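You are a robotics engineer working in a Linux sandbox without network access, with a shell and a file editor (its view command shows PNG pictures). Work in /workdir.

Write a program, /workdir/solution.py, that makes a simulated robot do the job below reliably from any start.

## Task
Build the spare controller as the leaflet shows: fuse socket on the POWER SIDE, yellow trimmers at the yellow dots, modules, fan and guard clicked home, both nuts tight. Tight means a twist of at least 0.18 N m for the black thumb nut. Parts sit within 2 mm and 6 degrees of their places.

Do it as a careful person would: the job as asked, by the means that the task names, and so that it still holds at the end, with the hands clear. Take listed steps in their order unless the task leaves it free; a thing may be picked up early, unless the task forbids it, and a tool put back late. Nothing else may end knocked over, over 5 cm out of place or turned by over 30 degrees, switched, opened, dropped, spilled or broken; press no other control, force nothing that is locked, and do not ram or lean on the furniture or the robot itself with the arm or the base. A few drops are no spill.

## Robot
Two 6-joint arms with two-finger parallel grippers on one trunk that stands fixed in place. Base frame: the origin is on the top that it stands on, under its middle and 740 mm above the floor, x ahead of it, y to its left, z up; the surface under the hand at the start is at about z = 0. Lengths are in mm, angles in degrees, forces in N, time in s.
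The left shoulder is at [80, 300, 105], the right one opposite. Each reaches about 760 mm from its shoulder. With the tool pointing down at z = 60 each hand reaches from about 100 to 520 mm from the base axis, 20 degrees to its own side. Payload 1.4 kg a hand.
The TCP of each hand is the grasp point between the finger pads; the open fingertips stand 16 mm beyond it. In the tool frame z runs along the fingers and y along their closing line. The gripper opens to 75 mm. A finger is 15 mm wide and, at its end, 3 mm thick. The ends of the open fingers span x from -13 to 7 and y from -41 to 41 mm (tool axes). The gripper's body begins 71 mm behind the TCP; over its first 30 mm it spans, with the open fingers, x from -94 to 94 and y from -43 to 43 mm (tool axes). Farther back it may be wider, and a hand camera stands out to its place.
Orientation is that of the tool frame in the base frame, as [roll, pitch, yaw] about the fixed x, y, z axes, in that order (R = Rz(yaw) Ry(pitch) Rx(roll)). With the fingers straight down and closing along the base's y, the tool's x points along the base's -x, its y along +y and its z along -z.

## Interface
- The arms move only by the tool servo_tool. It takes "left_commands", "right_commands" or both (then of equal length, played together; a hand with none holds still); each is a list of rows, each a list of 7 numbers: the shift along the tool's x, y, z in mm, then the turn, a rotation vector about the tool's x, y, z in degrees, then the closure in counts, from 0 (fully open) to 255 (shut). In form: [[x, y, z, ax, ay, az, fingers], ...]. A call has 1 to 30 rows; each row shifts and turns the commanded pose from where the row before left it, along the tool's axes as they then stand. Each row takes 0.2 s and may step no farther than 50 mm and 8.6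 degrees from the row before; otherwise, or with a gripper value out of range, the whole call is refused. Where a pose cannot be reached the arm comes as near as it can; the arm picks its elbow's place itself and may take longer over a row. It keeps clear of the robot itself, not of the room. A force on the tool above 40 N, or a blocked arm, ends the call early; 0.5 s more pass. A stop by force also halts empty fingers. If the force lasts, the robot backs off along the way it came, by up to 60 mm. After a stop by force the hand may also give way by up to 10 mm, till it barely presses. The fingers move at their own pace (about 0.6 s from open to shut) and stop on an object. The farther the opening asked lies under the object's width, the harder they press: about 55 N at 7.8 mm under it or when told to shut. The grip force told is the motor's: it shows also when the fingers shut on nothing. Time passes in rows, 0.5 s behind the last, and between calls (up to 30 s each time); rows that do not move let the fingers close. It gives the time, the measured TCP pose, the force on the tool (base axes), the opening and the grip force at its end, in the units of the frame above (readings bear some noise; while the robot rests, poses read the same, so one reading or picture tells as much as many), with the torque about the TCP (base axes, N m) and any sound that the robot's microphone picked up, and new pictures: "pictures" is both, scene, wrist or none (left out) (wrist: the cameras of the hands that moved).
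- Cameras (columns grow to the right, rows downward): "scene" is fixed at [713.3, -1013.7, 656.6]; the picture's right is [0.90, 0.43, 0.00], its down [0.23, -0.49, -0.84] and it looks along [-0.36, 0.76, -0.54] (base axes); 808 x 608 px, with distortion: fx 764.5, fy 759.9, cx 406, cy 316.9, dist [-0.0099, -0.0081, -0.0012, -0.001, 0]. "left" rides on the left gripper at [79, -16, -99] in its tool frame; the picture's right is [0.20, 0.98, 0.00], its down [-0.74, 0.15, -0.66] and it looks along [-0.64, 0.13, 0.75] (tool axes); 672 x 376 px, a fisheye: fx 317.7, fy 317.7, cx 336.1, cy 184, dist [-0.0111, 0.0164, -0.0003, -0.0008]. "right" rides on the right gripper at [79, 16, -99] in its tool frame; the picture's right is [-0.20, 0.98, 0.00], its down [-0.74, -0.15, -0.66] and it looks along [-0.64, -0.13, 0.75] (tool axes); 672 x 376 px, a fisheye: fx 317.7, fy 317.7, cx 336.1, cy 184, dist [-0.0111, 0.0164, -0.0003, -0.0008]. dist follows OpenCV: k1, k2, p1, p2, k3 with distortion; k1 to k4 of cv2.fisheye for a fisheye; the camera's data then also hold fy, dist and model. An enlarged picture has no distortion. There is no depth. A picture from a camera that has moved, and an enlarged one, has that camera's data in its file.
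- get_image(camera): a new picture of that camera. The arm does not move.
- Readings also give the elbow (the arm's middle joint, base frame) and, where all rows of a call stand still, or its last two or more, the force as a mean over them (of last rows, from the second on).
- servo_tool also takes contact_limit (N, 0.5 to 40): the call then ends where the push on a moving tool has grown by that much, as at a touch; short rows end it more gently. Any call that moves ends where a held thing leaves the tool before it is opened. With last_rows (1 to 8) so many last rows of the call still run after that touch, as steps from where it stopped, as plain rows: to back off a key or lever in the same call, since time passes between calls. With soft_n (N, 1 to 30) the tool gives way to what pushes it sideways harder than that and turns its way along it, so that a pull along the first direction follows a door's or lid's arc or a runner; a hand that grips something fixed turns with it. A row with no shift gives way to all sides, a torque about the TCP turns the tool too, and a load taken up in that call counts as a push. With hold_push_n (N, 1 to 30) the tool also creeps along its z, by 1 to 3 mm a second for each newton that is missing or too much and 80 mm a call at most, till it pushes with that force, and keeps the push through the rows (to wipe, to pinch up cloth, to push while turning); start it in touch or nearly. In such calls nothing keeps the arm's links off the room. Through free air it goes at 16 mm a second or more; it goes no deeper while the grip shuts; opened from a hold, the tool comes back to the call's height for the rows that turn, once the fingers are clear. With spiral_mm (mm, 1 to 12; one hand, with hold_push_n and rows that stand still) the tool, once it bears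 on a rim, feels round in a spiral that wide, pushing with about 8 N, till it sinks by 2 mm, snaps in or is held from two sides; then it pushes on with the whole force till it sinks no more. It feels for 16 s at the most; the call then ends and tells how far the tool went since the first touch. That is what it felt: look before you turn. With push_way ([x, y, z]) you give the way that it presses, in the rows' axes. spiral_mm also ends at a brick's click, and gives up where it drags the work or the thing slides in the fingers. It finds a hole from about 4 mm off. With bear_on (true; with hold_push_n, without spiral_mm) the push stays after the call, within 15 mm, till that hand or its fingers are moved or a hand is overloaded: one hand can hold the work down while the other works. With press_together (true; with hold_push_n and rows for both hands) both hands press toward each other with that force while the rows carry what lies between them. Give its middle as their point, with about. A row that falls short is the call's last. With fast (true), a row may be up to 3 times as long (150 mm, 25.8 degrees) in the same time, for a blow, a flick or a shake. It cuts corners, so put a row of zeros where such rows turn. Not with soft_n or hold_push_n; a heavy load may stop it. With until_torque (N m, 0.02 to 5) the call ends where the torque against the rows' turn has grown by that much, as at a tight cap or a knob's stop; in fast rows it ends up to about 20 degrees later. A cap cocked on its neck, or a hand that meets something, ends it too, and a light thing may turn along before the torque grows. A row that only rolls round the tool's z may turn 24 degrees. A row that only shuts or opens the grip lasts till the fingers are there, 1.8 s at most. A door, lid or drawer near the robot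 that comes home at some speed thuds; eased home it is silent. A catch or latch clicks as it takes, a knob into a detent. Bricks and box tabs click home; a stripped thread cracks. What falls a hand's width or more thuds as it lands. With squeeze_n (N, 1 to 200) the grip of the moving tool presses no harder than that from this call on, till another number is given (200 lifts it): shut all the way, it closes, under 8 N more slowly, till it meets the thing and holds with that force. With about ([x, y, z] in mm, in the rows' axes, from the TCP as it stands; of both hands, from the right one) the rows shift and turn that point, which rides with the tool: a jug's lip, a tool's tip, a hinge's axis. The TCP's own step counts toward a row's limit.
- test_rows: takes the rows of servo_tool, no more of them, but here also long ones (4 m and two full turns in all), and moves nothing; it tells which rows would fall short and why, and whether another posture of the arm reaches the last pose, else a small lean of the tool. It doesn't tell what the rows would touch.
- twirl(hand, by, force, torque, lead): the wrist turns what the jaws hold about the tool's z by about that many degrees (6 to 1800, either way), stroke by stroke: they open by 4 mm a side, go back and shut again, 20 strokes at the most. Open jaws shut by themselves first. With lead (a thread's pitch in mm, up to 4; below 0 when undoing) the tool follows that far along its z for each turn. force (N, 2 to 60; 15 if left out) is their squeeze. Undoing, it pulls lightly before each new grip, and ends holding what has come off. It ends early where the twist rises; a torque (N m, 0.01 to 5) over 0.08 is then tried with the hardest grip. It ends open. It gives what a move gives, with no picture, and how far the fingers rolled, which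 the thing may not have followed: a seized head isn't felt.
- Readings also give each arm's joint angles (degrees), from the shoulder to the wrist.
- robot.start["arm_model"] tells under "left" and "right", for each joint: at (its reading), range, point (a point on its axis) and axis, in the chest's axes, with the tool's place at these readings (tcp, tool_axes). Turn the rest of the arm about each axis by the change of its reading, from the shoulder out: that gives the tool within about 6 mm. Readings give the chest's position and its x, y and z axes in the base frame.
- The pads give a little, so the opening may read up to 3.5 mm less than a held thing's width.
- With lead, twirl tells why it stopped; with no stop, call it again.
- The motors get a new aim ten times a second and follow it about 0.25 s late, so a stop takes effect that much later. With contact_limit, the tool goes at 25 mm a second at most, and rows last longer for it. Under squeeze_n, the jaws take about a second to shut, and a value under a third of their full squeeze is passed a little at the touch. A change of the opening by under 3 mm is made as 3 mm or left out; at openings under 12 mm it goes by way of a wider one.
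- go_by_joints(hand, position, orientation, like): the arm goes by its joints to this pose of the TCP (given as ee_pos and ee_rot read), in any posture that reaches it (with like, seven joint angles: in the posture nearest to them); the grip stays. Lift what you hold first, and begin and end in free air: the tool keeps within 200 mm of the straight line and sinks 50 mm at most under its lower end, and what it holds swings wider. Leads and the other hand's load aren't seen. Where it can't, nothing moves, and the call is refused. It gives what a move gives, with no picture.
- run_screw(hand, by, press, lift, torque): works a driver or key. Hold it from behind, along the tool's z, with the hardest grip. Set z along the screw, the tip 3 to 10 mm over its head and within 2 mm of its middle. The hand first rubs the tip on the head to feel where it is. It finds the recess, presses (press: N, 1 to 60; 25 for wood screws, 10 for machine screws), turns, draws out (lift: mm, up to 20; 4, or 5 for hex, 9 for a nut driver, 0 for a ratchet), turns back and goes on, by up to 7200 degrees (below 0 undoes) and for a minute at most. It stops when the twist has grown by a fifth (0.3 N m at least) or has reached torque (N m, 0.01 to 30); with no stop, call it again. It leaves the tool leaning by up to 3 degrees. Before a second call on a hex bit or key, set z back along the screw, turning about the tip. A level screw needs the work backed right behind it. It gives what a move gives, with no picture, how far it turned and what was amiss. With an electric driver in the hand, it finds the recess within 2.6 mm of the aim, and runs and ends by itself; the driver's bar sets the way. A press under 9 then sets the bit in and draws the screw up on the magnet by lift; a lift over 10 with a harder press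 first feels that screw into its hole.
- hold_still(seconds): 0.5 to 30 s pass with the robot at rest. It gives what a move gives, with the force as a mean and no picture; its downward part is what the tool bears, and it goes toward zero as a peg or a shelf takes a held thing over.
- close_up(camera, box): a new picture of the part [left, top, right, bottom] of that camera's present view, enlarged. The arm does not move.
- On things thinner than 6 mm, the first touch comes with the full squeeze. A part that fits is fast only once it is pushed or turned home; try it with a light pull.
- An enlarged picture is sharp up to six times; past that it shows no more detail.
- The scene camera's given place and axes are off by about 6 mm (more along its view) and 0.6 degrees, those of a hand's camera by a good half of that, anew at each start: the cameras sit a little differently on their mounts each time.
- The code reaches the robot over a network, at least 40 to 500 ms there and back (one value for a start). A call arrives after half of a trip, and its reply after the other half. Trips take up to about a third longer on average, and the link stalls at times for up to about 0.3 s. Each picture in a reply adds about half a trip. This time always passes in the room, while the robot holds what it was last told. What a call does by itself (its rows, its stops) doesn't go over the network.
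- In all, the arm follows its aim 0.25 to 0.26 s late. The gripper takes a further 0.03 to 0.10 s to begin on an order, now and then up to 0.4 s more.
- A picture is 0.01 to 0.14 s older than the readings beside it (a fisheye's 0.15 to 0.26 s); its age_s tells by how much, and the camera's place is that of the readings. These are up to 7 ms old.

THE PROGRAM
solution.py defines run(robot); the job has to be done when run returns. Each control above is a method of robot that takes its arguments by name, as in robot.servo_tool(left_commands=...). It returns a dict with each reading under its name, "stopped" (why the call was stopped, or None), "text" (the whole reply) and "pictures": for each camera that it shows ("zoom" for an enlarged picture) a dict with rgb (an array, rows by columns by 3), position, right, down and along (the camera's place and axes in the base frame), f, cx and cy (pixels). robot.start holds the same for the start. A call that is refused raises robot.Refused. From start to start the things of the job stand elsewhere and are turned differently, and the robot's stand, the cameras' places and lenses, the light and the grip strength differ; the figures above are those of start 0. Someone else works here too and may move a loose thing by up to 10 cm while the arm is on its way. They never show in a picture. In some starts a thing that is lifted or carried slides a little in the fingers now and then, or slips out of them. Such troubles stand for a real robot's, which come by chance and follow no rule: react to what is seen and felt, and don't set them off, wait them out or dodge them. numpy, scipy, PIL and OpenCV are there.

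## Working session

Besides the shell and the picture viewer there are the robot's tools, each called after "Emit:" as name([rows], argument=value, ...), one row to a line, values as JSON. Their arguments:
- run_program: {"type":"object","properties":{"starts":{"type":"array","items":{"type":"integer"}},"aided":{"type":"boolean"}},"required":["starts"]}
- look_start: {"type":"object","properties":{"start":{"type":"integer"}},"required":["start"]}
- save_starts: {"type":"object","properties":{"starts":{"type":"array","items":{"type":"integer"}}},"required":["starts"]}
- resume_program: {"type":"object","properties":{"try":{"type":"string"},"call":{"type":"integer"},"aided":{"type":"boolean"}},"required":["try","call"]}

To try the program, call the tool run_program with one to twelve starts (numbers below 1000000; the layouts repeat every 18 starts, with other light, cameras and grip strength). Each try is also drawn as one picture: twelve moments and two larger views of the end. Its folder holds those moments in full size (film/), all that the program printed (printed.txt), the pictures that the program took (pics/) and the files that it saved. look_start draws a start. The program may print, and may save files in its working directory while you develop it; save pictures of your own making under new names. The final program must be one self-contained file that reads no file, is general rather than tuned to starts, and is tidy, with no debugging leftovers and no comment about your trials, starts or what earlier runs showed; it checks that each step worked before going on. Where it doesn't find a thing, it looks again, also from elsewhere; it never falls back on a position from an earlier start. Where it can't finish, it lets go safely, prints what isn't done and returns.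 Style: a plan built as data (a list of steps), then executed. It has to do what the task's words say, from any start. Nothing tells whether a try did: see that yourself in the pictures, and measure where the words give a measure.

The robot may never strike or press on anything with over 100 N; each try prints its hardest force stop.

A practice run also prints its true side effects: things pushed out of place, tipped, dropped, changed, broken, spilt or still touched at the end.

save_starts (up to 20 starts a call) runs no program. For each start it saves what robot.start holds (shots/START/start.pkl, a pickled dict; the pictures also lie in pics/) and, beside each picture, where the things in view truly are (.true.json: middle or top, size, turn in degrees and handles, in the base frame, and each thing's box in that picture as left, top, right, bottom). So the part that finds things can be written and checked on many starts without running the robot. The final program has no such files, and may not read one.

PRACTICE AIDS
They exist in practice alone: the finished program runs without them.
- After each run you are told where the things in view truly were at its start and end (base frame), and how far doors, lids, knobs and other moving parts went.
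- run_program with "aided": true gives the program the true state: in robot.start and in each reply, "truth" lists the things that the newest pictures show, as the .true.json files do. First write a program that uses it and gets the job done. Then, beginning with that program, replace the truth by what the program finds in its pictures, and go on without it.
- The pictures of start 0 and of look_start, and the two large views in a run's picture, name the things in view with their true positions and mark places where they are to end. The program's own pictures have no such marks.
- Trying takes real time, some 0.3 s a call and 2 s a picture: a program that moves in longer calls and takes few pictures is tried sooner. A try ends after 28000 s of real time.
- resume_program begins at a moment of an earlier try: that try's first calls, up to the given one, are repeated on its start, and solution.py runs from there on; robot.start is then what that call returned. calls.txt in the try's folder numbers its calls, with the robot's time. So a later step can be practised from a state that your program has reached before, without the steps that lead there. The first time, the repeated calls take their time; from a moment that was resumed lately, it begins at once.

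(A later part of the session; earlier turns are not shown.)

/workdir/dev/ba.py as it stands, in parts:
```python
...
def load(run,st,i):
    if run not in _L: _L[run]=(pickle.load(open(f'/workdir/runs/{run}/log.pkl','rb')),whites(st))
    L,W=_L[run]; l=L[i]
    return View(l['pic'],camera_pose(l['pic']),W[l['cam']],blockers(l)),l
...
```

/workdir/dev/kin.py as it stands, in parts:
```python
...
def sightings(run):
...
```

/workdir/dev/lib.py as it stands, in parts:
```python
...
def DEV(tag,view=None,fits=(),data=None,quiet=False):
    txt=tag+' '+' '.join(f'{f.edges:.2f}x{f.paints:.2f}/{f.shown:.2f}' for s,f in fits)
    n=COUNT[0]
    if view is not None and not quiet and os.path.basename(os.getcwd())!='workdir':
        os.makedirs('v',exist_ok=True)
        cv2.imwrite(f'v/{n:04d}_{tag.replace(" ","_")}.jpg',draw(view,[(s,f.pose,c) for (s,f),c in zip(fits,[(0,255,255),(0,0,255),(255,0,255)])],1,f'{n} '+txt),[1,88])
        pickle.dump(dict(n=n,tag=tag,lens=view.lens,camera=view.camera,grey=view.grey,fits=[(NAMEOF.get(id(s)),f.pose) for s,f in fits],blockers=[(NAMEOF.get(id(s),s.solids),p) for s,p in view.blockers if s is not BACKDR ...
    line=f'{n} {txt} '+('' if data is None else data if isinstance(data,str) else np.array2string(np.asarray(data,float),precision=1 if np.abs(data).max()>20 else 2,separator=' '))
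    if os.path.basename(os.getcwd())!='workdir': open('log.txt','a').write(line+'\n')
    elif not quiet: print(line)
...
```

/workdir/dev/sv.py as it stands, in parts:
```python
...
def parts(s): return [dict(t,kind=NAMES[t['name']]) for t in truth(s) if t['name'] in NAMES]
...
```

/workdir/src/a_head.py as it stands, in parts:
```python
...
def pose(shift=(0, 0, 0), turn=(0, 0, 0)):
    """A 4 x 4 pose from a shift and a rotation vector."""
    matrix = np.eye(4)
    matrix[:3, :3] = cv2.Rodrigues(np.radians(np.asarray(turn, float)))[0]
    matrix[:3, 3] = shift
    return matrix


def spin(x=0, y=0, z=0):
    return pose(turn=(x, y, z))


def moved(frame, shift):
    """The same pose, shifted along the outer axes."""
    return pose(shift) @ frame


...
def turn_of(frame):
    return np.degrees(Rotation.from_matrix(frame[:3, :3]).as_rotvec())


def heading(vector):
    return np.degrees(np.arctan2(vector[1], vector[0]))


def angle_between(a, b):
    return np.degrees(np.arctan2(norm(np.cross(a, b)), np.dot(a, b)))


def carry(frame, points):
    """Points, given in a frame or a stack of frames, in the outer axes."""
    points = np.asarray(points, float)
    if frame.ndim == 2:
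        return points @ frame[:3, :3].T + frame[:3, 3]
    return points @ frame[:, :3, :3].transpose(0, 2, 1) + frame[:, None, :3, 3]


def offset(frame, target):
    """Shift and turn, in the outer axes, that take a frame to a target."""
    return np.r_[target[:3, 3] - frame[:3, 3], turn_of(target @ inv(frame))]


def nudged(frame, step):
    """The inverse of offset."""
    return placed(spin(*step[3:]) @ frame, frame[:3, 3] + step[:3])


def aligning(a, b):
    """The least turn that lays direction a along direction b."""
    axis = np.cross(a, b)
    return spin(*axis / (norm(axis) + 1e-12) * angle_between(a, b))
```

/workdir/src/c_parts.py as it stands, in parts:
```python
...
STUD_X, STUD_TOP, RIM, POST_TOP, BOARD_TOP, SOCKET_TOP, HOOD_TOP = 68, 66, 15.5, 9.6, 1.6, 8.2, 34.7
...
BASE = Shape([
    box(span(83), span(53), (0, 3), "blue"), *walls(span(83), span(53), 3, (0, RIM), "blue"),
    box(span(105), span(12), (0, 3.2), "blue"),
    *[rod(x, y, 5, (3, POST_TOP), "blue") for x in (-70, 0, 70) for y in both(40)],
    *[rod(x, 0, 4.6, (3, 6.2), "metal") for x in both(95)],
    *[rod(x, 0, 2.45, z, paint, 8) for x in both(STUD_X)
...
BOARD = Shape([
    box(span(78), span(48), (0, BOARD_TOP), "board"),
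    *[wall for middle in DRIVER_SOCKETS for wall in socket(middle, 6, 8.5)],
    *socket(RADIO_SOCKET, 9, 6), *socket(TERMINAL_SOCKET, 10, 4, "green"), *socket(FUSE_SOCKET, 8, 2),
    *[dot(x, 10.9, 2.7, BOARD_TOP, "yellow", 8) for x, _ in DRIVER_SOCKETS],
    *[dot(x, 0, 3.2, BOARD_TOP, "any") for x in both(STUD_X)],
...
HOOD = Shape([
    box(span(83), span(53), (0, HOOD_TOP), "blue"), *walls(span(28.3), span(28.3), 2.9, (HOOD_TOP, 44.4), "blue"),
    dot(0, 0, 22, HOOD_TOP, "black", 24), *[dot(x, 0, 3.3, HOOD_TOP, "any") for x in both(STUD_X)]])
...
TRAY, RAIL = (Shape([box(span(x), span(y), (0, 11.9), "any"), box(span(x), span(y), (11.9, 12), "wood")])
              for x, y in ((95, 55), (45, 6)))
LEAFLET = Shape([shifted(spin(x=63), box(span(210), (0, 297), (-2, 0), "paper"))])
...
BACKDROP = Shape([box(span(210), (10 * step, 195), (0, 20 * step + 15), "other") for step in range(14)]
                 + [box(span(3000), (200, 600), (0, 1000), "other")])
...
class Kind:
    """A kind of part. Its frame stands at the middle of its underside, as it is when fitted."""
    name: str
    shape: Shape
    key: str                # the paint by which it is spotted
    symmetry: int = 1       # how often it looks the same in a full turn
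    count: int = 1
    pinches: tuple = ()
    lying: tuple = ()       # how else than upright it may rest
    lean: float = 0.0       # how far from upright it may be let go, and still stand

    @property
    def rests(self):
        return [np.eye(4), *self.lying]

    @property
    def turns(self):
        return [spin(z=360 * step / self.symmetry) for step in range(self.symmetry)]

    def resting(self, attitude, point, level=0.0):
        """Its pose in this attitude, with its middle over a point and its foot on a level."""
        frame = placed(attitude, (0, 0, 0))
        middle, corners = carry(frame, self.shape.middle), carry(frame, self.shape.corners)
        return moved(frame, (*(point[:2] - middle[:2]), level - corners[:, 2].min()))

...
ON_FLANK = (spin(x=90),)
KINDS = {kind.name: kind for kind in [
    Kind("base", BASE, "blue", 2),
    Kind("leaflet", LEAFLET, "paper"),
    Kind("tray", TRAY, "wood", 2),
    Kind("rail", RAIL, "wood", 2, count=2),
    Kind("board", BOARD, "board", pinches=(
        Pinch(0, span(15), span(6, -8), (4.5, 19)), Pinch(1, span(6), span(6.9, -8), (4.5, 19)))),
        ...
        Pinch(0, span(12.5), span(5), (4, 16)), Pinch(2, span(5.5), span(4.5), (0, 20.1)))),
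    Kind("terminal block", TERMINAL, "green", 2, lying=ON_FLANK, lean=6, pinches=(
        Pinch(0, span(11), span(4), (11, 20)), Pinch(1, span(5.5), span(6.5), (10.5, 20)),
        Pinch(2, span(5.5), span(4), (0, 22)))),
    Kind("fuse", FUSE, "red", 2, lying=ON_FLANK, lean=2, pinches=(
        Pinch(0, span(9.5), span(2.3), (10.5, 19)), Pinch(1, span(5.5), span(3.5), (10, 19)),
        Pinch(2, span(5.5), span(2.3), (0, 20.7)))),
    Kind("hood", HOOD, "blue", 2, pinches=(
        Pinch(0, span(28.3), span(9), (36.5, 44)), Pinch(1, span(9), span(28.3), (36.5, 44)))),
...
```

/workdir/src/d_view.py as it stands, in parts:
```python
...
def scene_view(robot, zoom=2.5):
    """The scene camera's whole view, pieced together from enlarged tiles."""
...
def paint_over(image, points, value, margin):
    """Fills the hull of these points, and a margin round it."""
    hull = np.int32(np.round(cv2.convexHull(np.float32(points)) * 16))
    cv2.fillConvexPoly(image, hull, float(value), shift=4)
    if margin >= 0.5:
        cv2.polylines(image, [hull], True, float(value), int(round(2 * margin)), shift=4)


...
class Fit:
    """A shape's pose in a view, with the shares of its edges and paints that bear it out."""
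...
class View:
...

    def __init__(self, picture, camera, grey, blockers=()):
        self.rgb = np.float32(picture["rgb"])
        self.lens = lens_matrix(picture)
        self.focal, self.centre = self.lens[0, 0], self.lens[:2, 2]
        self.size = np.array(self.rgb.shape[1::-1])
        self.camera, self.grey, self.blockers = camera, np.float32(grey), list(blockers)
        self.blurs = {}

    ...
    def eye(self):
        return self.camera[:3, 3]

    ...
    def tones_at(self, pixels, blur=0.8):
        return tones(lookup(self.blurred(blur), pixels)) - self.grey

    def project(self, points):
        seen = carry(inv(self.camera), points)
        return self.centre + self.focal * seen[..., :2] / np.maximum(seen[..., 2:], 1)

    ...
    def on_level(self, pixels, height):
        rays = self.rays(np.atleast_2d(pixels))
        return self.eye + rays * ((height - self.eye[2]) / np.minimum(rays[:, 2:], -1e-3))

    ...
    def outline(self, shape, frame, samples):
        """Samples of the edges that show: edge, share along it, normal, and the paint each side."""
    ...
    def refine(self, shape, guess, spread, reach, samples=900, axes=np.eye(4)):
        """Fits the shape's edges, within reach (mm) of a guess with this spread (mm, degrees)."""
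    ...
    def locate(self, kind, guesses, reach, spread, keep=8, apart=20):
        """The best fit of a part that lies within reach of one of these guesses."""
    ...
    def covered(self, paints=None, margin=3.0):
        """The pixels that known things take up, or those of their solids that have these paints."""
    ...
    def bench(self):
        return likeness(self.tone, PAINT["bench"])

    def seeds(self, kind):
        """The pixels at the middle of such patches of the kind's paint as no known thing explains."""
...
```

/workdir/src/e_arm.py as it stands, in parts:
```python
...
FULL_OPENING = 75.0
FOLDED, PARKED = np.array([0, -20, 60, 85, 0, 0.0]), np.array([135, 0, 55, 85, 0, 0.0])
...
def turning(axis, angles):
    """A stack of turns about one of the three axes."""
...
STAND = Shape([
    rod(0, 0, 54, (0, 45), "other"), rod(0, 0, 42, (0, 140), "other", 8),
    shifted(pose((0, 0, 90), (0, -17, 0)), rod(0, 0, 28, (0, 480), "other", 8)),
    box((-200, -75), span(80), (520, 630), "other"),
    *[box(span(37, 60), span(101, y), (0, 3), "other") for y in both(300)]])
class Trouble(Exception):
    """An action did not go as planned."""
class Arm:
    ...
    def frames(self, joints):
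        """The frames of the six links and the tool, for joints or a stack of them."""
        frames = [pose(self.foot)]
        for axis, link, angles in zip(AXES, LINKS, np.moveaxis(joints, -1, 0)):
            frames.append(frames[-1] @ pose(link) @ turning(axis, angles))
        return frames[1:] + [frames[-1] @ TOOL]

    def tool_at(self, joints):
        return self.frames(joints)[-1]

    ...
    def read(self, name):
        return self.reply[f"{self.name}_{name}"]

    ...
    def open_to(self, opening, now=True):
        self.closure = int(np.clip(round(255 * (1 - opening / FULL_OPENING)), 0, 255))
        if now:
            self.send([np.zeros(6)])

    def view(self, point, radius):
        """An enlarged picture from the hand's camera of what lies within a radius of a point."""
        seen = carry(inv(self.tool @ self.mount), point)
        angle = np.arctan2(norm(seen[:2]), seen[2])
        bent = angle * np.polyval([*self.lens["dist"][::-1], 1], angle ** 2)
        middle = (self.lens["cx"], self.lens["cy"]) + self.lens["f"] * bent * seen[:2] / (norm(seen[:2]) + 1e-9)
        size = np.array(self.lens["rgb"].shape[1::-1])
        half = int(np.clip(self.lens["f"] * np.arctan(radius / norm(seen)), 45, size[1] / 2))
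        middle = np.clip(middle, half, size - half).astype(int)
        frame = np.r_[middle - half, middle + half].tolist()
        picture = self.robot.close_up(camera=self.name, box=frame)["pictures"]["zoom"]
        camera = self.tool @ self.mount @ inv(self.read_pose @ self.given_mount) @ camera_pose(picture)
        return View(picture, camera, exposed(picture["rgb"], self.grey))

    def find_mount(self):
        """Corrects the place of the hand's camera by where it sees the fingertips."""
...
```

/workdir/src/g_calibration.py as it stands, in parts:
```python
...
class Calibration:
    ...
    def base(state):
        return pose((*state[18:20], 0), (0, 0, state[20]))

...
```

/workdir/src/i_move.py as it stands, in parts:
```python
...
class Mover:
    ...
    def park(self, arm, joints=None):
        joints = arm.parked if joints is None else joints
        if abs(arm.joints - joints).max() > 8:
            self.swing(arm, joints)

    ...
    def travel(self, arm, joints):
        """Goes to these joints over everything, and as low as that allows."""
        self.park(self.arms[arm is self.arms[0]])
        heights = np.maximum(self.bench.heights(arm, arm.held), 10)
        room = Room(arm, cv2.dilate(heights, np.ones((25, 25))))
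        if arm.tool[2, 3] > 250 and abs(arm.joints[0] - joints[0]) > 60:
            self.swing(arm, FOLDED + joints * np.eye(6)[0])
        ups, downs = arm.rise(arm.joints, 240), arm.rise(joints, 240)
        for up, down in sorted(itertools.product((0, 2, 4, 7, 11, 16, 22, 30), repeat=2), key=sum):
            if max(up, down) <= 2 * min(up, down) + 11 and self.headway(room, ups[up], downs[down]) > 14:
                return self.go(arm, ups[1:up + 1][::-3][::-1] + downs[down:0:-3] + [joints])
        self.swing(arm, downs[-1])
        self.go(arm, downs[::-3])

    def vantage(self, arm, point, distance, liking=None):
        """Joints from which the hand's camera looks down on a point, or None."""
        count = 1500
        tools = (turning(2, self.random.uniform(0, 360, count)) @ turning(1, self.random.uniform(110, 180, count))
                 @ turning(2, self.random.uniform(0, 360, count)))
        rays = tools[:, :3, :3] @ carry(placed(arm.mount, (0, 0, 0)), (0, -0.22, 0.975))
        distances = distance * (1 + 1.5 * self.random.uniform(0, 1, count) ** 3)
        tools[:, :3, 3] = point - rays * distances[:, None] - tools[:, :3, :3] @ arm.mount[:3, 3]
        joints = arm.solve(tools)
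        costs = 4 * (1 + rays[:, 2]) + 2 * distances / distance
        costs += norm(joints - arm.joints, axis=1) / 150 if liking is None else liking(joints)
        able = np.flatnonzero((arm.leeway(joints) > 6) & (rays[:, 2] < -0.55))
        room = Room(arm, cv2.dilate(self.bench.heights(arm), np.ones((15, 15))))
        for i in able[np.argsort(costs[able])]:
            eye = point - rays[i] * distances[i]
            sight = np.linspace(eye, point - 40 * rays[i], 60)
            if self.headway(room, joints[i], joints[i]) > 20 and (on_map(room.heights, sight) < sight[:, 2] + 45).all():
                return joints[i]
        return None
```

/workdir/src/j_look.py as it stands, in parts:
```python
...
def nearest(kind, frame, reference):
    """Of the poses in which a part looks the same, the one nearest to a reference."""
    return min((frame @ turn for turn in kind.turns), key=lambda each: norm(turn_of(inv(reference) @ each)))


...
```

```bash
cd /workdir; cat > tmp/k2.py <<'E'
import sys; sys.path.insert(0,'/workdir/dev')
from kin import *
D=[sightings(r) for r in sys.argv[1:]]
def torques(arm,q):
    F=arm.frames(q); T=[]
    M=[(1,1.2,(0,0,130)),(2,1.0,(-50,0,120)),(3,.4,(0,0,50)),(4,.4,(0,0,0)),(5,.8,(10,0,70))]
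    for j in range(6):
        ax=F[j][:3,AXES[j]]; T.append(sum(m*9.81e-3*ax@np.cross(carry(F[k],c)-F[j][:3,3],-UP) for k,m,c in M if k>=j))
    return np.array(T)
TQ=[[torques(o[0],o[1]) for o in S] for j,S in D]
G=dict(trim=[2.5]*6,mount=[1,1,1,.4,.4,.4],foot=[10,10,10,1,1,.01],scale=[2]*6,sine=[2]*12,flex=[.3,.3,.3,1,1,1],link=[5]*6,focal=[.02])
def run(i,use,show=False):
    job,S=D[i]; tq=TQ[i]; sig=np.concatenate([G[u] for u in use]); N=len(sig); B0=job.calibration.base(job.calibration.state)
    def parts_(x,a):
        p={k:np.zeros(len(v)) for k,v in G.items()}; k=3+a*N; 
        for u in use: p[u]=x[k:k+len(G[u])]*G[u]; k+=len(G[u])
        return p
    def model(x,show=False):
        res=[x[3:]]; B=nudged(B0,np.r_[x[:2]*10,0,0,0,x[2]]); PP=[parts_(x,0),parts_(x,1)]
        for (arm,q,name,rel,tr,n),t in zip(S,tq):
            p=PP[arm.side<0]; dq=np.radians(q-(0,20,90,60,0,0))
            F=arm.frames(q+p['trim']+p['flex']*t+p['scale']*dq+p['sine'][:6]*np.sin(2*dq)+p['sine'][6:]*np.cos(2*dq))
            T=nudged(pose(arm.foot),p['foot'])@pose(-arm.foot)@F[-1]@pose(p['mount'][:3],p['mount'][3:])
            T=moved(T,F[1][:3,2]*p['link'][0]+F[2][:3,2]*p['link'][1]+F[3][:3,2]*p['link'][2]+F[5][:3,:3]@p['link'][3:])
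            C=inv(arm.mount)@rel; m=carry(C,KINDS[name].shape.middle); T=T@arm.mount@moved(C,(0,0,m[2]*p['focal'][0]))
            if name=='base': e=offset(B,nearest(KINDS['base'],T,B)); w=np.array([.6,.6,.8,.3,.3,.2])
            else:
                e=np.r_[carry(T,KINDS[name].shape.middle)-tr['centre'],0,0,0]; w=np.array([.8,.8,1.5,.4,.4,1])
                if name in('hood','fan','guard'): e[3:]=turn_of(aligning(UP,T[:3,2]))
            res.append(e/w)
            if show: print(arm.name[0],n,name[:5],q.round(),e.round(1))
        if show: print([{u:p[u].round(1) for u in use} for p in PP],B[:2,3])
        return np.concatenate(res)
    r=least_squares(model,np.zeros(3+2*N),loss='soft_l1',f_scale=3,max_nfev=25)
    if show: model(r.x,True)
    return r.cost
if __name__=='__main__':
  for extra in [[],['foot'],['scale'],['sine'],['flex'],['link'],['focal'],['scale','flex'],['foot','flex']]:
    print(extra,[round(run(i,['trim','mount']+extra)) for i in range(len(D))],flush=True)
E
python tmp/k2.py 014_start11 014_start0 014_start4
```

```text
[] [287, 247, 115]
['foot'] [78, 77, 63]
['scale'] [123, 100, 96]
['sine'] [123, 56, 82]
['flex'] [250, 195, 105]
['link'] [257, 192, 100]
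['focal'] [287, 237, 114]
['scale', 'flex'] [111, 75, 94]
['foot', 'flex'] [68, 71, 59]
```

```bash
cd /workdir; cat > tmp/k3.py <<'E'
exec(open('/workdir/tmp/k2.py').read().split("if __name__")[0])
for i in range(3): print(run(i,['trim','mount','foot','flex'],True))
E
python tmp/k3.py 014_start11 014_start0 014_start4 | sed 's/array//g' | cut -c1-520; python - <<'E'
import pickle
d=pickle.load(open('/workdir/shots/11/start.pkl','rb')); print(d['arm_model']['right'])
E
```

```text
l 18 base [-56.  -0. 102.  69.  -7.   2.] [-0.1  0.2  0.1 -0.1  0.   0.1]
l 20 base [-62. -33. 135.  48. -17.  69.] [-0.1 -0.1 -0.   0.  -0.2 -0.1]
l 22 base [-21. -19. 130.  45.  30. -70.] [-0.1 -0.  -0.1 -0.3  0.5  0.5]
l 24 base [-48.  -9. 112.  59.   0.  -2.] [ 0.1 -0.2  0.1  0.2 -0.2 -0.4]
l 26 hood [ 48. -20. 106.  78.  37. -94.] [ 0.1  0.1 -0.2  0.3 -0.1  0. ]
r 32 base [ 40.  13.  92.  66. -24.   4.] [ 0.5  0.5 -0.4 -0.  -0.2  0.2]
r 34 base [ 22.   1. 126.  31. -52.  69.] [-0.5  0.3  0.7 -0.1  0.  -0.3]
r 36 base [ 72. -11. 122.  38.  19. -69.] [-0.2 -0.6  0.4 -0.1 -0.   0.6]
r 38 base [ 44.   1. 101.  57. -19.   0.] [ 0.3 -0.2 -0.3 -0.   0.4 -0.5]
r 40 board [ 52.  -6. 103.  59. -37. 110.] [-1.5  0.9  1.6  0.   0.   0. ]
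r 42 fuse [ 12.  18. 110.  46. -36.  92.] [ 1.  -2.9 -0.6  0.   0.   0. ]
r 44 termi [ 15.  23. 101.  30. -30.  94.] [1.1 2.3 0.3 0.  0.  0. ]
r 46 drive [ 39.  -3. 133.  42. -39.  89.] [ 0.4  0.1 -1.1  0.   0.   0. ]
r 48 drive [ 24.  -7. 130.  50. -29. 100.] [ 2.4 -2.1  0.   0.   0.   0. ]
r 50 drive [ 51. -10. 131.  57. -25. 103.] [-2.4 -0.6  0.   0.   0.   0. ]
r 52 drive [-15.  26.  88.  62. -22.  74.] [-0.3 -1.4 -2.5  0.   0.   0. ]
r 54 drive [-13.  24. 100.  49. -37.  75.] [-0.7  3.1  0.1  0.   0.   0. ]
r 58 fan [ -2.  18. 107.  44. -47.  82.] [ 1.8 -0.1  0.4 -0.  -0.1  0. ]
r 60 guard [-41.   0. 120.  55. -38.  89.] [-2.6  0.8  0.4 -0.2 -0.7  0. ]
[{'trim': ([ 0.8, -0.8,  0.3,  2. ,  1.6,  0.6]), 'mount': ([ 0.2, -0. , -0.1, -0.2,  0.1,  0. ]), 'foot': ([ 5.6, -0.9, -3.1,  0.2,  0.3,  0. ]), 'flex': ([ 0. , -0. , -0.1,  0.2,  0.1,  0.5])}, {'trim': ([ 0.6, -1.3,  1. ,  1.1,  1.4, -2. ]), 'mount': ([ 0.7,  0.3, -1.4, -0. ,  0.2, -0.1]), 'foot': ([14.4,  3. ,  2.1, -0.3, -0.6,  0. ]), 'flex': ([-0. ,  0.1,  0.2,  0.6,  1.2,  0.8])}] [295.54  48.8 ]
68.29778739980372
r 18 base [ 42.  -0. 106.  67.  22.  -1.] [0.1 0.8 0.4 0.  0.1 0.1]
r 20 base [ 14. -26. 130.  44. -10.  86.] [-0.4 -0.1  0.4  0.  -0.2 -0. ]
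r 22 base [ 48. -38. 146.  39.  29. -76.] [ 0.6  0.   0.4 -0.2  0.1 -0. ]
r 24 base [17.  8. 91. 76. -8. -4.] [-0.5 -0.7  0.   0.1  0.2 -0.1]
r 28 hood [ 31.  -0.  87.  70. -39.  85.] [-2.1 -0.1 -0.7 -0.3  0.1  0. ]
l 34 base [-48.  52.  30.  82.  18. -23.] [ 0.7  0.5  0.1 -0.1  0.   0.1]
l 36 base [-60.  38.  56.  65.  -9.  80.] [ 0.5 -0.1  0.4  0.1 -0.1 -0.1]
l 38 base [-39.  32.  74.  48.  32. -86.] [ 0.2  0.2 -0.2 -0.1  0.1  0.1]
l 40 base [-49.  41.  50.  67.  13.  -0.] [-1.4 -0.6 -0.3  0.1 -0.  -0.1]
l 42 board [-70.  27.  56.  79.  13. -63.] [-0.3 -0.   0.2  0.   0.   0. ]
r 47 fuse [-34.  25.  93.  75. -18.   8.] [ 0.3  0.7 -1.3  0.   0.   0. ]
r 49 termi [ 13.  26.  91.  57. -32.  56.] [-0.4  0.9  1.   0.   0.   0. ]
r 51 drive [-11.  53.  61.  19. -20. 106.] [ 1.2  0.2 -4.   0.   0.   0. ]
r 53 drive [-13.  41.  71.  39. -22. 105.] [-0.8 -1.  -1.6  0.   0.   0. ]
r 55 drive [-15.  44.  68.  62. -37. 107.] [ 0.3 -1.9 -0.4  0.   0.   0. ]
r 57 drive [-12.  34.  85.  79. -32.  46.] [-0.4  0.4 -2.6  0.   0.   0. ]
r 59 radio [-49.  34.  84.  72. -31.  58.] [-0.5  0.4  0.7  0.   0.   0. ]
r 61 fan [  4.  31.  75.  52. -24. 107.] [-0.7  1.   0.  -0.1  0.4  0. ]
r 63 guard [ -9.  58.  29.  73. -33.  64.] [ 6.1 -1.9  9.6 -0.4 -1.8  0. ]
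r 67 drive [ -1.  24.  88.  65. -18.  66.] [ 0.6  0.6 -0.6  0.   0.   0. ]
[{'trim': ([ 1.4, -0.8,  0.5,  0.6,  2.8, -1.8]), 'mount': ([-0.3, -0.1,  0.2, -0.2, -0.1, -0. ]), 'foot': ([-3.9, -1.6, -6.2,  0.2, -0.5,  0. ]), 'flex': ([ 0. ,  0. , -0.1, -0.1, -0.3,  0.2])}, {'trim': ([ 0.2, -0.2, -1. ,  3.4,  1.5, -0.9]), 'mount': ([ 0.1, -0.2, -1.1, -0.1,  0.1,  0. ]), 'foot': ([11.4,  3.8, -7.5, -0.1, -0.8,  0. ]), 'flex': ([-0. ,  0.1,  0. ,  0.5,  1. ,  0.1])}] [ 384.8  -180.46]
70.5239096843426
l 18 base [ 39. -12. 111.  74.   3.  -3.] [ 0.1 -0.1 -0.2  0.1 -0.   0.2]
l 20 base [ 23. -21. 117.  70.  -9.  67.] [-0.1 -0.1  0.1  0.2  0.  -0.3]
l 22 base [ 51. -28. 125.  63.  18. -82.] [ 0.1  0.   0.4 -0.2 -0.2  0.4]
l 24 base [ 25.  -7. 103.  79.  -4.  -1.] [-0.1  0.2 -0.1  0.2  0.1 -0.1]
r 36 base [ 53.  45.  62.  26. -49.  70.] [-0.  -0.1 -0.1  0.1  0.1 -0.1]
r 41 base [  73.   54.   45.   34.    5. -101.] [-0.1 -0.1  0.3 -0.2 -0.1  0.1]
r 43 base [ 79.  40.  69.  20.  19. -87.] [ 0.1  0.2 -0.2  0.1 -0.1 -0.1]
l 60 hood [  65.   23.   73.   44.   30. -103.] [ 0.7 -0.9  0.2 -0.2  0.1  0. ]
l 67 fuse [ 21.  -5. 127.  79.  17. -43.] [-0.3 -2.3  1.5  0.   0.   0. ]
l 69 termi [ 47.  28.  93.  66.  36. -57.] [-1.1  3.   0.   0.   0.   0. ]
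l 71 drive [ 41.  30.  83.  66.  32. -74.] [ 2.   1.6 -4.2  0.   0.   0. ]
l 73 drive [  5.  23.  97.  64.  34. -65.] [-0.7 -0.6  0.2  0.   0.   0. ]
l 75 drive [ -7.  37.  80.  58.  41. -78.] [ 1.2 -0.8 -0.   0.   0.   0. ]
l 77 drive [ -6.  29.  80.  67.  18. -72.] [-0.5  5.7  1.5  0.   0.   0. ]
l 79 fan [ 12.  19.  88.  80.  20. -89.] [-1.4  1.7  1.9  0.2 -0.4  0. ]
l 81 guard [ -2.  33.  65.  78.  21. -84.] [ 0.9 -3.  -0.8  0.4 -0.4  0. ]
l 87 drive [ 36.  17.  97.  56.  23. -93.] [-0.5 -1.1 -2.   0.   0.   0. ]
[{'trim': ([ 0. , -0.2,  0.4, -0.4, -1.6,  3.9]), 'mount': ([ 0.3,  0.2, -0.3,  0.1,  0. ,  0.1]), 'foot': ([ 2.5, -6.1,  0.1, -0.2, -0.6,  0. ]), 'flex': ([-0. ,  0. ,  0.1,  0.2,  0.4,  0.5])}, {'trim': ([ 0.6, -1.1,  0.2, -0. ,  0.8, -0.7]), 'mount': ([ 0.1,  0.6,  0. , -0.1,  0.2, -0.1]), 'foot': ([ 6.5, -0.4,  4.5, -0.3, -0. ,  0. ]), 'flex': ([-0. ,  0.1,  0.1,  0.5, -0.1,  0.2])}] [294.72 450.92]
58.776783644257534
{'at': [0.38, 26.15, 0.0, 73.57, 81.7, 89.71, 0.5], 'range': [[-148.0, 173.0], [-88.0, 118.0], [0.0, 0.0], [2.0, 175.0], [-88.0, 88.0], [2.0, 178.0], [-118.0, 118.0]], 'point': [[60.0, -300.0, -40.9], [80.0, -299.8, 0.0], [80.0, -299.8, 0.0], [196.3, -299.1, 237.0], [448.0, -297.4, 254.8], [485.6, -297.2, 179.9], [445.2, -297.3, 145.5]], 'axis': [[0.0, 0.0, 1.0], [-0.0066, 1.0, 0.0], [0.0, 0.0, 0.0], [-0.0066, 1.0, 0.0], [-0.0066, 1.0, 0.0], [-0.9997, -0.0066, 0.0248], [-0.0248, 0.005, -0.9997]], 'slides': [False, False, False, False, False, False, False], 'tcp': [398.0, -296.5, 15.7], 'tool_axes': [[-0.9997, 0.0021, 0.0248], [0.0023, 1.0, 0.0049], [-0.0248, 0.005, -0.9997]]}
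```

```bash
cd /workdir
python - <<'E'
import sys; sys.path.insert(0,'dev')
from sv import *
for s in range(18):
    print(s,[(t['kind'][:4],t['tilt'],t['foot_top_z'][0]) for t in parts(s) if t['tilt'] not in (0,90,94) or t['foot_top_z'][0]>0.5 or (t['tilt']==0 and t['kind'] in('driver','radio','fuse','terminal block'))])
E
```

```text
0 [('driv', 94, 3.0), ('driv', 94, 3.0)]
1 [('boar', 4, 0.0), ('term', 90, 4.0)]
2 [('boar', 4, 0.0)]
3 [('term', 90, 4.0)]
4 [('boar', 5, 0.0), ('driv', 101, 1.0)]
5 [('boar', 4, 0.0)]
6 [('driv', 94, 3.0)]
7 [('boar', 5, 0.0)]
8 [('driv', 94, 3.0)]
9 [('boar', 10, 0.0), ('driv', 94, 3.0)]
10 [('boar', 4, 0.0), ('driv', 94, 3.0)]
11 []
12 [('boar', 8, 0.0), ('driv', 94, 3.0)]
13 [('fuse', 0, 8.0)]
14 [('boar', 5, 0.0)]
15 [('boar', 0, 10.0), ('term', 90, 4.0)]
16 [('boar', 4, 0.0), ('driv', 104, 3.0)]
17 [('boar', 0, 10.0), ('driv', 94, 3.0)]
```

```bash
cd /workdir; python - <<'E'
import re
def sub(f,a,b,n=1):
    s=open(f).read(); assert s.count(a)>=1,(f,a); open(f,'w').write(s.replace(a,b) if n==0 else s.replace(a,b,n))
# kinds: floors
sub('src/c_parts.py','''    lean: float = 0.0       # how far from upright it may be let go, and still stand
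''','''    lean: float = 0.0       # how far from upright it may be let go, and still stand
    floor: float = None     # the height at which other things may lie in it or on it
''')
sub('src/c_parts.py','Kind("base", BASE, "blue", 2),','Kind("base", BASE, "blue", 2, floor=3),')
sub('src/c_parts.py','Kind("tray", TRAY, "wood", 2),','Kind("tray", TRAY, "wood", 2, floor=8),')
sub('src/c_parts.py','Kind("board", BOARD, "board", pinches=(','Kind("board", BOARD, "board", floor=BOARD_TOP, pinches=(')
sub('src/c_parts.py','Kind("hood", HOOD, "blue", 2, pinches=(','Kind("hood", HOOD, "blue", 2, floor=HOOD_TOP, pinches=(')
sub('src/c_parts.py','lying=ON_FLANK, lean=2,','lying=ON_FLANK, lean=6,')
# view
sub('src/d_view.py','''    def __init__(self, picture, camera, grey, blockers=()):''','''    def __init__(self, picture, camera, grey):''')
sub('src/d_view.py','''        self.camera, self.grey, self.blockers = camera, np.float32(grey), list(blockers)
        self.blurs = {}''','''        self.camera, self.grey, self.blurs = camera, np.float32(grey), {}
        self.arms, self.blockers = [], []       # the shapes and poses of the arms, and of all that hides things''')
sub('src/e_arm.py','''        half = int(np.clip(self.lens["f"] * np.arctan(radius / norm(seen)), 45, size[1] / 2))
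''','''        half = np.clip(self.lens["f"] * np.arctan(radius / norm(seen)), 45, (250, size[1] / 2)).astype(int)
''')
E
cat > src/f_bench.py <<'E'


# ---------------------------------------------------------------- the bench

MAP_CORNER, MAP_SIZE = np.array([-500, -1000]), (1500, 2000)
CLUTTER_HEIGHT = 22
GOOD_FIT = 0.42


@dataclass(eq=False)
class Thing:
    kind: Kind
    pose: np.ndarray
    error: float = 4.0      # how far off its pose may be
    seated: bool = False

    @property
    def middle(self):
        return carry(self.pose, self.kind.shape.middle)

    @property
    def foot(self):
        return carry(self.pose, self.kind.shape.corners)[:, 2].min()

    def spans(self, point):
        """Whether a point lies over or under it."""
        return (abs(carry(inv(self.pose), point))[:2] < self.kind.shape.bounds[0, 1, :2]).all()


def on_map(grid, points):
    cells = np.clip(np.round(points[..., :2] - MAP_CORNER).astype(int), 0, np.array(MAP_SIZE) - 1)
    return grid[cells[..., 1], cells[..., 0]]


def nearest(kind, frame, reference):
    """Of the poses in which a part looks the same, the one nearest to a reference."""
    return min((frame @ turn for turn in kind.turns), key=lambda each: norm(turn_of(inv(reference) @ each)))


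def levelled(view, kind, fit):
    """The fit of a part that rests level, if that does about as well."""
    for rest, turn in itertools.product(kind.rests, kind.turns):
        up = (fit.pose @ turn)[:3, :3] @ rest[2, :3]
        if angle_between(up, UP) < 6 and kind.shape.radius < 45:
            middle = carry(fit.pose, kind.shape.middle)
            guess = pose(middle) @ aligning(up, UP) @ pose(-middle) @ fit.pose
            level = view.refine(kind.shape, guess, (5, 5, 3, 0.5, 0.5, 5), 1)
            return level if level.score > fit.score - 0.06 else fit
    return fit


class Bench:
    """What is known of the things on the bench, and of the room that they leave."""

    def __init__(self, arms):
        self.arms, self.things = arms, []
        self.seen, self.bare = np.zeros((2, *MAP_SIZE[::-1]), bool)

    def all(self, name):
        return [thing for thing in self.things if thing.kind.name == name]

    def one(self, name):
        return self.all(name)[0]

    def lacks(self, name):
        return KINDS[name].count - len(self.all(name))

    def loose(self):
        held = [arm.held for arm in self.arms]
        return [thing for thing in self.things if thing.kind.pinches and not thing.seated and thing not in held]

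    def fixtures(self):
        return [(STAND, np.eye(4))] + [(BACKDROP, leaflet.pose) for leaflet in self.all("leaflet")]

    def veil(self, view, *but):
        """Tells a view what may hide things in it."""
        things = [(thing.kind.shape, thing.pose) for thing in self.things if thing not in but]
        view.blockers = self.fixtures() + things + view.arms

    def level(self, point, *but):
        """The height at which a thing would lie at this point."""
        return max([thing.pose[2, 3] + thing.kind.floor for thing in self.things
                    if thing.kind.floor and thing not in but and thing.spans(point)], default=0.0)

    def put(self, thing, frame):
        """Notes where a loose thing was seen. Its height is known better than the cameras tell it."""
        thing.pose = frame
        gap = thing.foot - (self.level(thing.middle, thing) if thing.kind.shape.radius < 45 else 0)
        if abs(gap) < 14 and thing.kind.name != "board":
            thing.pose = moved(frame, -gap * UP)

    def heights(self, arm, *but):
        """A map of the heights that this arm's hand has to clear."""
        others = [body for other in self.arms for body in other.bodies(other.parked)[:1 if other is arm else None]]
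        bodies = [(shape, frame, 8.0) for shape, frame in self.fixtures() + others]
        bodies += [(thing.kind.shape, thing.pose, thing.error) for thing in self.things
                   if thing not in (*but, arm.held) and thing.kind.name != "leaflet"]
        solids = [(carry(frame, np.r_[solid.foot, solid.top]), margin)
                  for shape, frame, margin in bodies for solid in shape.solids]
        grid = np.float32(self.seen & ~self.bare) * CLUTTER_HEIGHT
        layer = np.zeros_like(grid)
        for corners, margin in sorted(solids, key=lambda solid: solid[0][:, 2].max()):
            paint_over(layer, corners[:, :2] - MAP_CORNER, corners[:, 2].max(), margin)
        return np.maximum(grid, layer)

    def chart(self, view):
        """Notes where the view shows bare bench, and where something unknown."""
        self.veil(view)
        ground = inv(view.camera) @ pose((*MAP_CORNER, 4))
        seen, bare = (cv2.warpPerspective(np.uint8(mask), view.lens @ ground[:3, [0, 1, 3]], MAP_SIZE,
                                          flags=cv2.WARP_INVERSE_MAP | cv2.INTER_NEAREST)
                      for mask in (~view.covered(margin=8), view.bench > 0.5))
        ahead = np.add.outer(ground[2, 1] * np.arange(MAP_SIZE[1]), ground[2, 0] * np.arange(MAP_SIZE[0]))
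        seen = (seen > 0) & (ahead + ground[2, 3] > 0)
        odd = cv2.morphologyEx(np.uint8(seen & (bare == 0)), cv2.MORPH_OPEN, np.ones((7, 7)))
        self.seen |= seen
        self.bare[seen] = odd[seen] == 0

    def within_station(self, point):
        bases = self.all("base")
        return not bases or norm(point[:2] - bases[0].middle[:2]) < 560

    def sightings(self, view, kind, close):
        """Fits of a kind of part to the unexplained patches of its paint, the best first."""
        radius, fits = kind.shape.radius, []
        give = 1 if radius < 30 or kind.name in ("base", "board") else 0.3 if close else 0.03
        spread = (radius / 2, radius / 2, 4 if close else give * (1.5 + radius / 25), 3 * give, 3 * give, 15)
        for pixel in view.seeds(kind)[:12]:
            level = self.level(view.on_level(pixel, 12)[0]) if radius < 45 else 0
            point = view.on_level(pixel, level + 10)[0]
            if not self.within_station(point):
                continue
            attitudes = kind.attitudes(15 if radius < 45 else 7.5)
            fit = view.locate(kind, [kind.resting(each, point, level) for each in attitudes], 0.8 * radius, spread)
            if close and fit.score < 0.65 and fit.paints > 0.3 and (kind.lying or kind.name == "board"):
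                leans = [spin(z=way) @ spin(x=25 if kind.lying else 8) @ spin(z=-way) for way in range(0, 360, 60)]
                guesses = [kind.resting(lean @ each, point, level) for lean in leans for each in attitudes]
                fit = max(fit, view.locate(kind, guesses, 0.8 * radius, (10, 10, 4, 12, 12, 15), keep=10),
                          key=lambda each: each.score)
            fits.append(levelled(view, kind, fit) if close else fit)
        return sorted(fits, key=lambda fit: -fit.score * fit.shown ** 0.5)

    def spot(self, view, name, close=False):
        """Adds such things of a kind as are lacking and show in the view."""
        kind = KINDS[name]
        if not self.lacks(name):
            return
        self.veil(view)
        for fit in self.sightings(view, kind, close):
            thing = Thing(kind, fit.pose, 1.5 if close else 5.0)
            taken = any(norm(other.middle - thing.middle) < 0.6 * kind.shape.radius for other in self.things
                        if 0.5 < other.kind.shape.radius / kind.shape.radius < 2)
            if fit.score * fit.shown ** 0.5 > GOOD_FIT and fit.shown > 0.5 and self.lacks(name) and not taken:
                self.put(thing, fit.pose)
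                self.things.append(thing)
                DEV("spot " + name, view, [(kind.shape, fit)], np.r_[thing.middle, fit.pose[2, 3] - thing.pose[2, 3]], quiet=True)

    def spot_leaflet(self, view):
        """The leaflet leans somewhere along a long side of the base."""
        self.veil(view)
        base = self.one("base")
        level = pose(base.middle * (1, 1, 0), (0, 0, heading(base.pose[:3, 0])))
        guesses = [level @ turn @ pose((x, y, 0)) for turn in base.kind.turns
                   for x in (-50, 0, 50) for y in range(160, 320, 30)]
        fit = max((view.refine(LEAFLET, guess, (30, 30, 0.1, 0.1, 0.1, 8), 25, 150) for guess in guesses),
                  key=lambda fit: fit.score * fit.shown ** 0.5)
        if fit.score < 0.2:
            raise Trouble("the leaflet is not to be seen")
        self.things.append(Thing(KINDS["leaflet"], fit.pose))
E
cat > src/g_calibration.py <<'E'


# ---------------------------------------------------------------- calibration

class Calibration:
    """Finds the arms' trims and the base's place from sightings of the base."""
    SPREAD = np.r_[[1, 1.5, 1.5, 3, 3, 3] * 2, 12, 12, 2]

    def __init__(self, arms, base_pose):
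        self.arms, self.sightings = arms, []
        self.prior = self.state = np.r_[np.zeros(12), base_pose[:2, 3], heading(base_pose[:3, 0])]

    @staticmethod
    def base(state):
        return pose((*state[12:14], 0), (0, 0, state[14]))

    def misses(self, state):
        misses = [(state - self.prior) / self.SPREAD]
        for arm, joints, seen, weights in self.sightings:
            frame = arm.tool_at(joints + state[6 * self.arms.index(arm):][:6]) @ seen
            misses.append(weights @ min((offset(frame @ turn, self.base(state)) for turn in KINDS["base"].turns),
                                        key=lambda miss: norm(miss[3:])))
        return np.concatenate(misses)

    def add(self, arm, fit):
        """Takes in a sighting, trims the arms, and gives the base's pose."""
        slack = np.diag([1.2] * 3 + [0.3] * 3) ** 2
        self.sightings.append((arm, arm.read_joints, inv(arm.tool) @ fit.pose,
                               inv(np.linalg.cholesky(fit.spread + slack))))
        self.state = least_squares(self.misses, self.state, x_scale=self.SPREAD, loss="soft_l1", f_scale=2).x
        for number, each in enumerate(self.arms):
            each.trim = self.state[6 * number:][:6]
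        return self.base(self.state)
E
cat > src/j_look.py <<'E'


# ---------------------------------------------------------------- looking

SPOTTING_ORDER = ("hood", "tray", "board", "rail", "fuse", "terminal block", "driver", "radio", "fan", "guard", "nut")


def lettering(view, base_pose):
    """How much more print the base's floor shows on its -y side than on its +y side."""
    def print_on(side):
        strip = np.stack(np.meshgrid(np.linspace(-36, 36, 144), side * np.linspace(19, 27, 16), [3]), -1)[:, :, 0]
        light = view.tones_at(view.project(carry(base_pose, strip)))[..., 0]
        return np.median(light.reshape(16, 9, 16).std((0, 2)))
    return print_on(-1) - print_on(1)


class Looker(Mover):
    """Keeps the knowledge of the bench up to date."""

    def __init__(self, robot):
        super().__init__(robot)
        self.calibration, self.scene_error = None, np.eye(4)

    def lacking(self):
        return [name for name in SPOTTING_ORDER if KINDS[name].pinches and self.bench.lacks(name)]

    def with_arms(self, view):
        for arm in self.arms:
            view.arms += arm.bodies(arm.joints)
            if arm.held:
                arm.held.pose = arm.tool @ arm.hold
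        return view

    def picture(self, arm, point, radius):
        return self.with_arms(arm.view(point, radius))

    def overview(self, turn=PARKED[0]):
        """The scene camera's view, with the arms turned out of its way."""
        for arm in self.arms:
            self.park(arm, np.r_[turn * arm.side, (PARKED if turn > 120 else FOLDED)[1:]])
        view = self.with_arms(scene_view(self.robot))
        view.camera = self.scene_error @ view.camera
        return view

    def spot_all(self, view, close):
        for name in SPOTTING_ORDER:
            self.bench.spot(view, name, close)
        self.bench.chart(view)

    def get_bearings(self):
        """Finds the base, its POWER SIDE, the leaflet and all parts, and makes the cameras agree."""
        for turn in (PARKED[0], 100, 60):
            view = self.overview(turn)
            self.bench.spot(view, "hood")
            self.bench.spot(view, "base")
            if self.bench.all("base"):
                break
        else:
            raise Trouble("the base is not to be seen")
        base = self.bench.one("base")
        self.bench.veil(view, base)
        seen = view.refine(BASE, base.pose, (10, 3), 3).pose
        point = view.on_level(view.project(carry(seen, 10 * UP)), 10)[0]
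        base.pose = pose(point * (1, 1, 0), (0, 0, heading(seen[:3, 0])))
        self.bench.spot_leaflet(view)
        self.calibration = Calibration(self.arms, base.pose)
        side = self.calibrate(min(self.arms, key=lambda arm: norm(arm.foot - base.middle)))
        if abs(side) < 0.1:
            raise Trouble("the words POWER SIDE are not to be read")
        base.pose, base.error = base.pose @ spin(z=180 * (side < 0)), 1.5
        turn = aligning(point - view.eye, carry(base.pose, 10 * UP) - view.eye)
        self.scene_error = pose(view.eye) @ turn @ pose(-view.eye)
        view.camera, self.bench.things = self.scene_error @ view.camera, [base]
        self.bench.spot_leaflet(view)
        self.spot_all(view, close=False)
        self.search()

    def calibrate(self, arm):
        """Looks at the base from several sides; tells on which of its sides the floor is lettered."""
        base, sides = self.bench.one("base"), []
        for roll, pitch in ((0, 170), (70, 150), (-70, 150), (0, 125), (40, 170), (-40, 135), (0, 150)):
            def liking(joints):
                return (abs(joints[:, 5] - roll) + abs(joints[:, 1:4].sum(1) - pitch)) / 30
            joints = self.vantage(arm, base.middle * (1, 1, 0), 280, liking)
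            if joints is None:
                continue
            arm.open_to(30, now=False)
            self.travel(arm, joints)
            if not sides and not arm.find_mount():
                continue
            view = self.picture(arm, base.middle, 135 if sides else 190)
            self.bench.veil(view, base)
            guesses = [base.pose @ spin(z=yaw) for yaw in ((0,) if sides else range(-8, 9, 2))]
            fit = view.locate(base.kind, guesses, 25 if sides else 70, (20, 6), apart=1)
            DEV("calibrate", view, [(BASE, fit)], offset(fit.pose, base.pose))
            if fit.score > GOOD_FIT:
                sides.append(lettering(view, fit.pose))
                base.pose = nearest(base.kind, self.calibration.add(arm, fit), base.pose)
                DEV("trim", None, [], np.r_[arm.trim, sum(sides)])
            if len(sides) == 4:
                break
        arm.calibrated = len(sides) > 1
        if not arm.calibrated:
            raise Trouble(f"the {arm.name} hand's camera does not find the base")
        return sum(sides)

    def survey(self, point, radius):
        """Looks down on a place with a hand's camera, and finds all loose things there anew."""
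        for arm in sorted(self.arms, key=lambda arm: (not arm.calibrated, norm(arm.foot - point))):
            if self.vantage(arm, point, 1.2 * radius + 110) is not None:
                break
        else:
            return
        if not arm.calibrated:
            self.calibrate(arm)
        arm.open_to(FULL_OPENING, now=False)
        self.travel(arm, self.vantage(arm, point, 1.2 * radius + 110))
        view = self.picture(arm, point, radius)
        for thing in self.bench.loose():
            self.bench.veil(view, *self.bench.loose())
            if view.outline(thing.kind.shape, thing.pose, 100)[-1] > 0.8:
                self.bench.things.remove(thing)
        self.spot_all(view, close=True)
        DEV("survey", view, [(t.kind.shape, Fit(t.pose)) for t in self.bench.loose()], point)

    def search(self):
        """Looks for the lacking parts with the hands' cameras, first where the least is known."""
        base = self.bench.one("base")
        doubt = cv2.blur(np.float32(~self.bench.bare & (self.bench.heights(self.arms[0]) < 30)), (151, 151))
        grid = carry(base.pose, [(x, y, 0) for x in range(-480, 481, 160) for y in range(-320, 321, 160)])
        grid = [point for point in grid if on_map(doubt, point) > 0]
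        grid.sort(key=lambda point: norm(point - base.middle) / 1000 - min(on_map(doubt, point), 0.2))
        for point in grid:
            if not self.lacking():
                return
            self.survey(point * (1, 1, 0), 135)
        if self.lacking():
            raise Trouble(f"nowhere to be found: {', '.join(self.lacking())}")

    def inspect(self, thing):
        """Takes a close look at a loose thing; gives it as found anew, or None if it is not there."""
        point = thing.middle
        self.survey(point, thing.kind.shape.radius + 65)
        found = [each for each in self.bench.loose()
                 if each.kind is thing.kind and norm(each.middle - point) < 40 and each.error < 2]
        return min(found, key=lambda each: norm(each.middle - point), default=None)

    def sight(self, arm, thing, reach, spread):
        """The pose of a thing as this hand's camera sees it from where it is."""
        view = self.picture(arm, thing.middle, 1.1 * thing.kind.shape.radius + reach)
        self.bench.veil(view, thing)
        fit = view.locate(thing.kind, [thing.pose], reach, spread)
        DEV("sight " + thing.kind.name, view, [(thing.kind.shape, fit)], offset(thing.pose, fit.pose))
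        if fit.score < GOOD_FIT:
            raise Trouble(f"the {thing.kind.name} is not where it was")
        return fit.pose
E
python - <<'E'
def sub(f,a,b):
    s=open(f).read(); assert s.count(a)==1,(f,a); open(f,'w').write(s.replace(a,b))
sub('/workdir/src/i_move.py','self.bench.heights(arm, arm.held), 10)','self.bench.heights(arm), 10)')
sub('/workdir/src/i_move.py','''        tools = (turning(2, self.random.uniform(0, 360, count)) @ turning(1, self.random.uniform(110, 180, count))
                 @ turning(2, self.random.uniform(0, 360, count)))
''','''        first, tilt, last, extra = np.random.default_rng(0).uniform(size=(4, count))
        tools = turning(2, 360 * first) @ turning(1, 110 + 70 * tilt) @ turning(2, 360 * last)
''')
sub('/workdir/src/i_move.py','1.5 * self.random.uniform(0, 1, count) ** 3','1.5 * extra ** 3')
sub('/workdir/src/i_move.py','count = 1500','count = 3000')
sub('/workdir/dev/lib.py',"[(s,f.pose,c) for (s,f),c in zip(fits,[(0,255,255),(0,0,255),(255,0,255)])]","[(s,f.pose,c) for (s,f),c in zip(fits,[(0,255,255),(0,0,255)]+[(0,255,255)]*20)]")
sub('/workdir/dev/lib.py',"for s,f in fits)\n    n=","for s,f in fits if f.spread is not None or len(fits)==1)\n    n=")
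E
```

```text
(no output)
```

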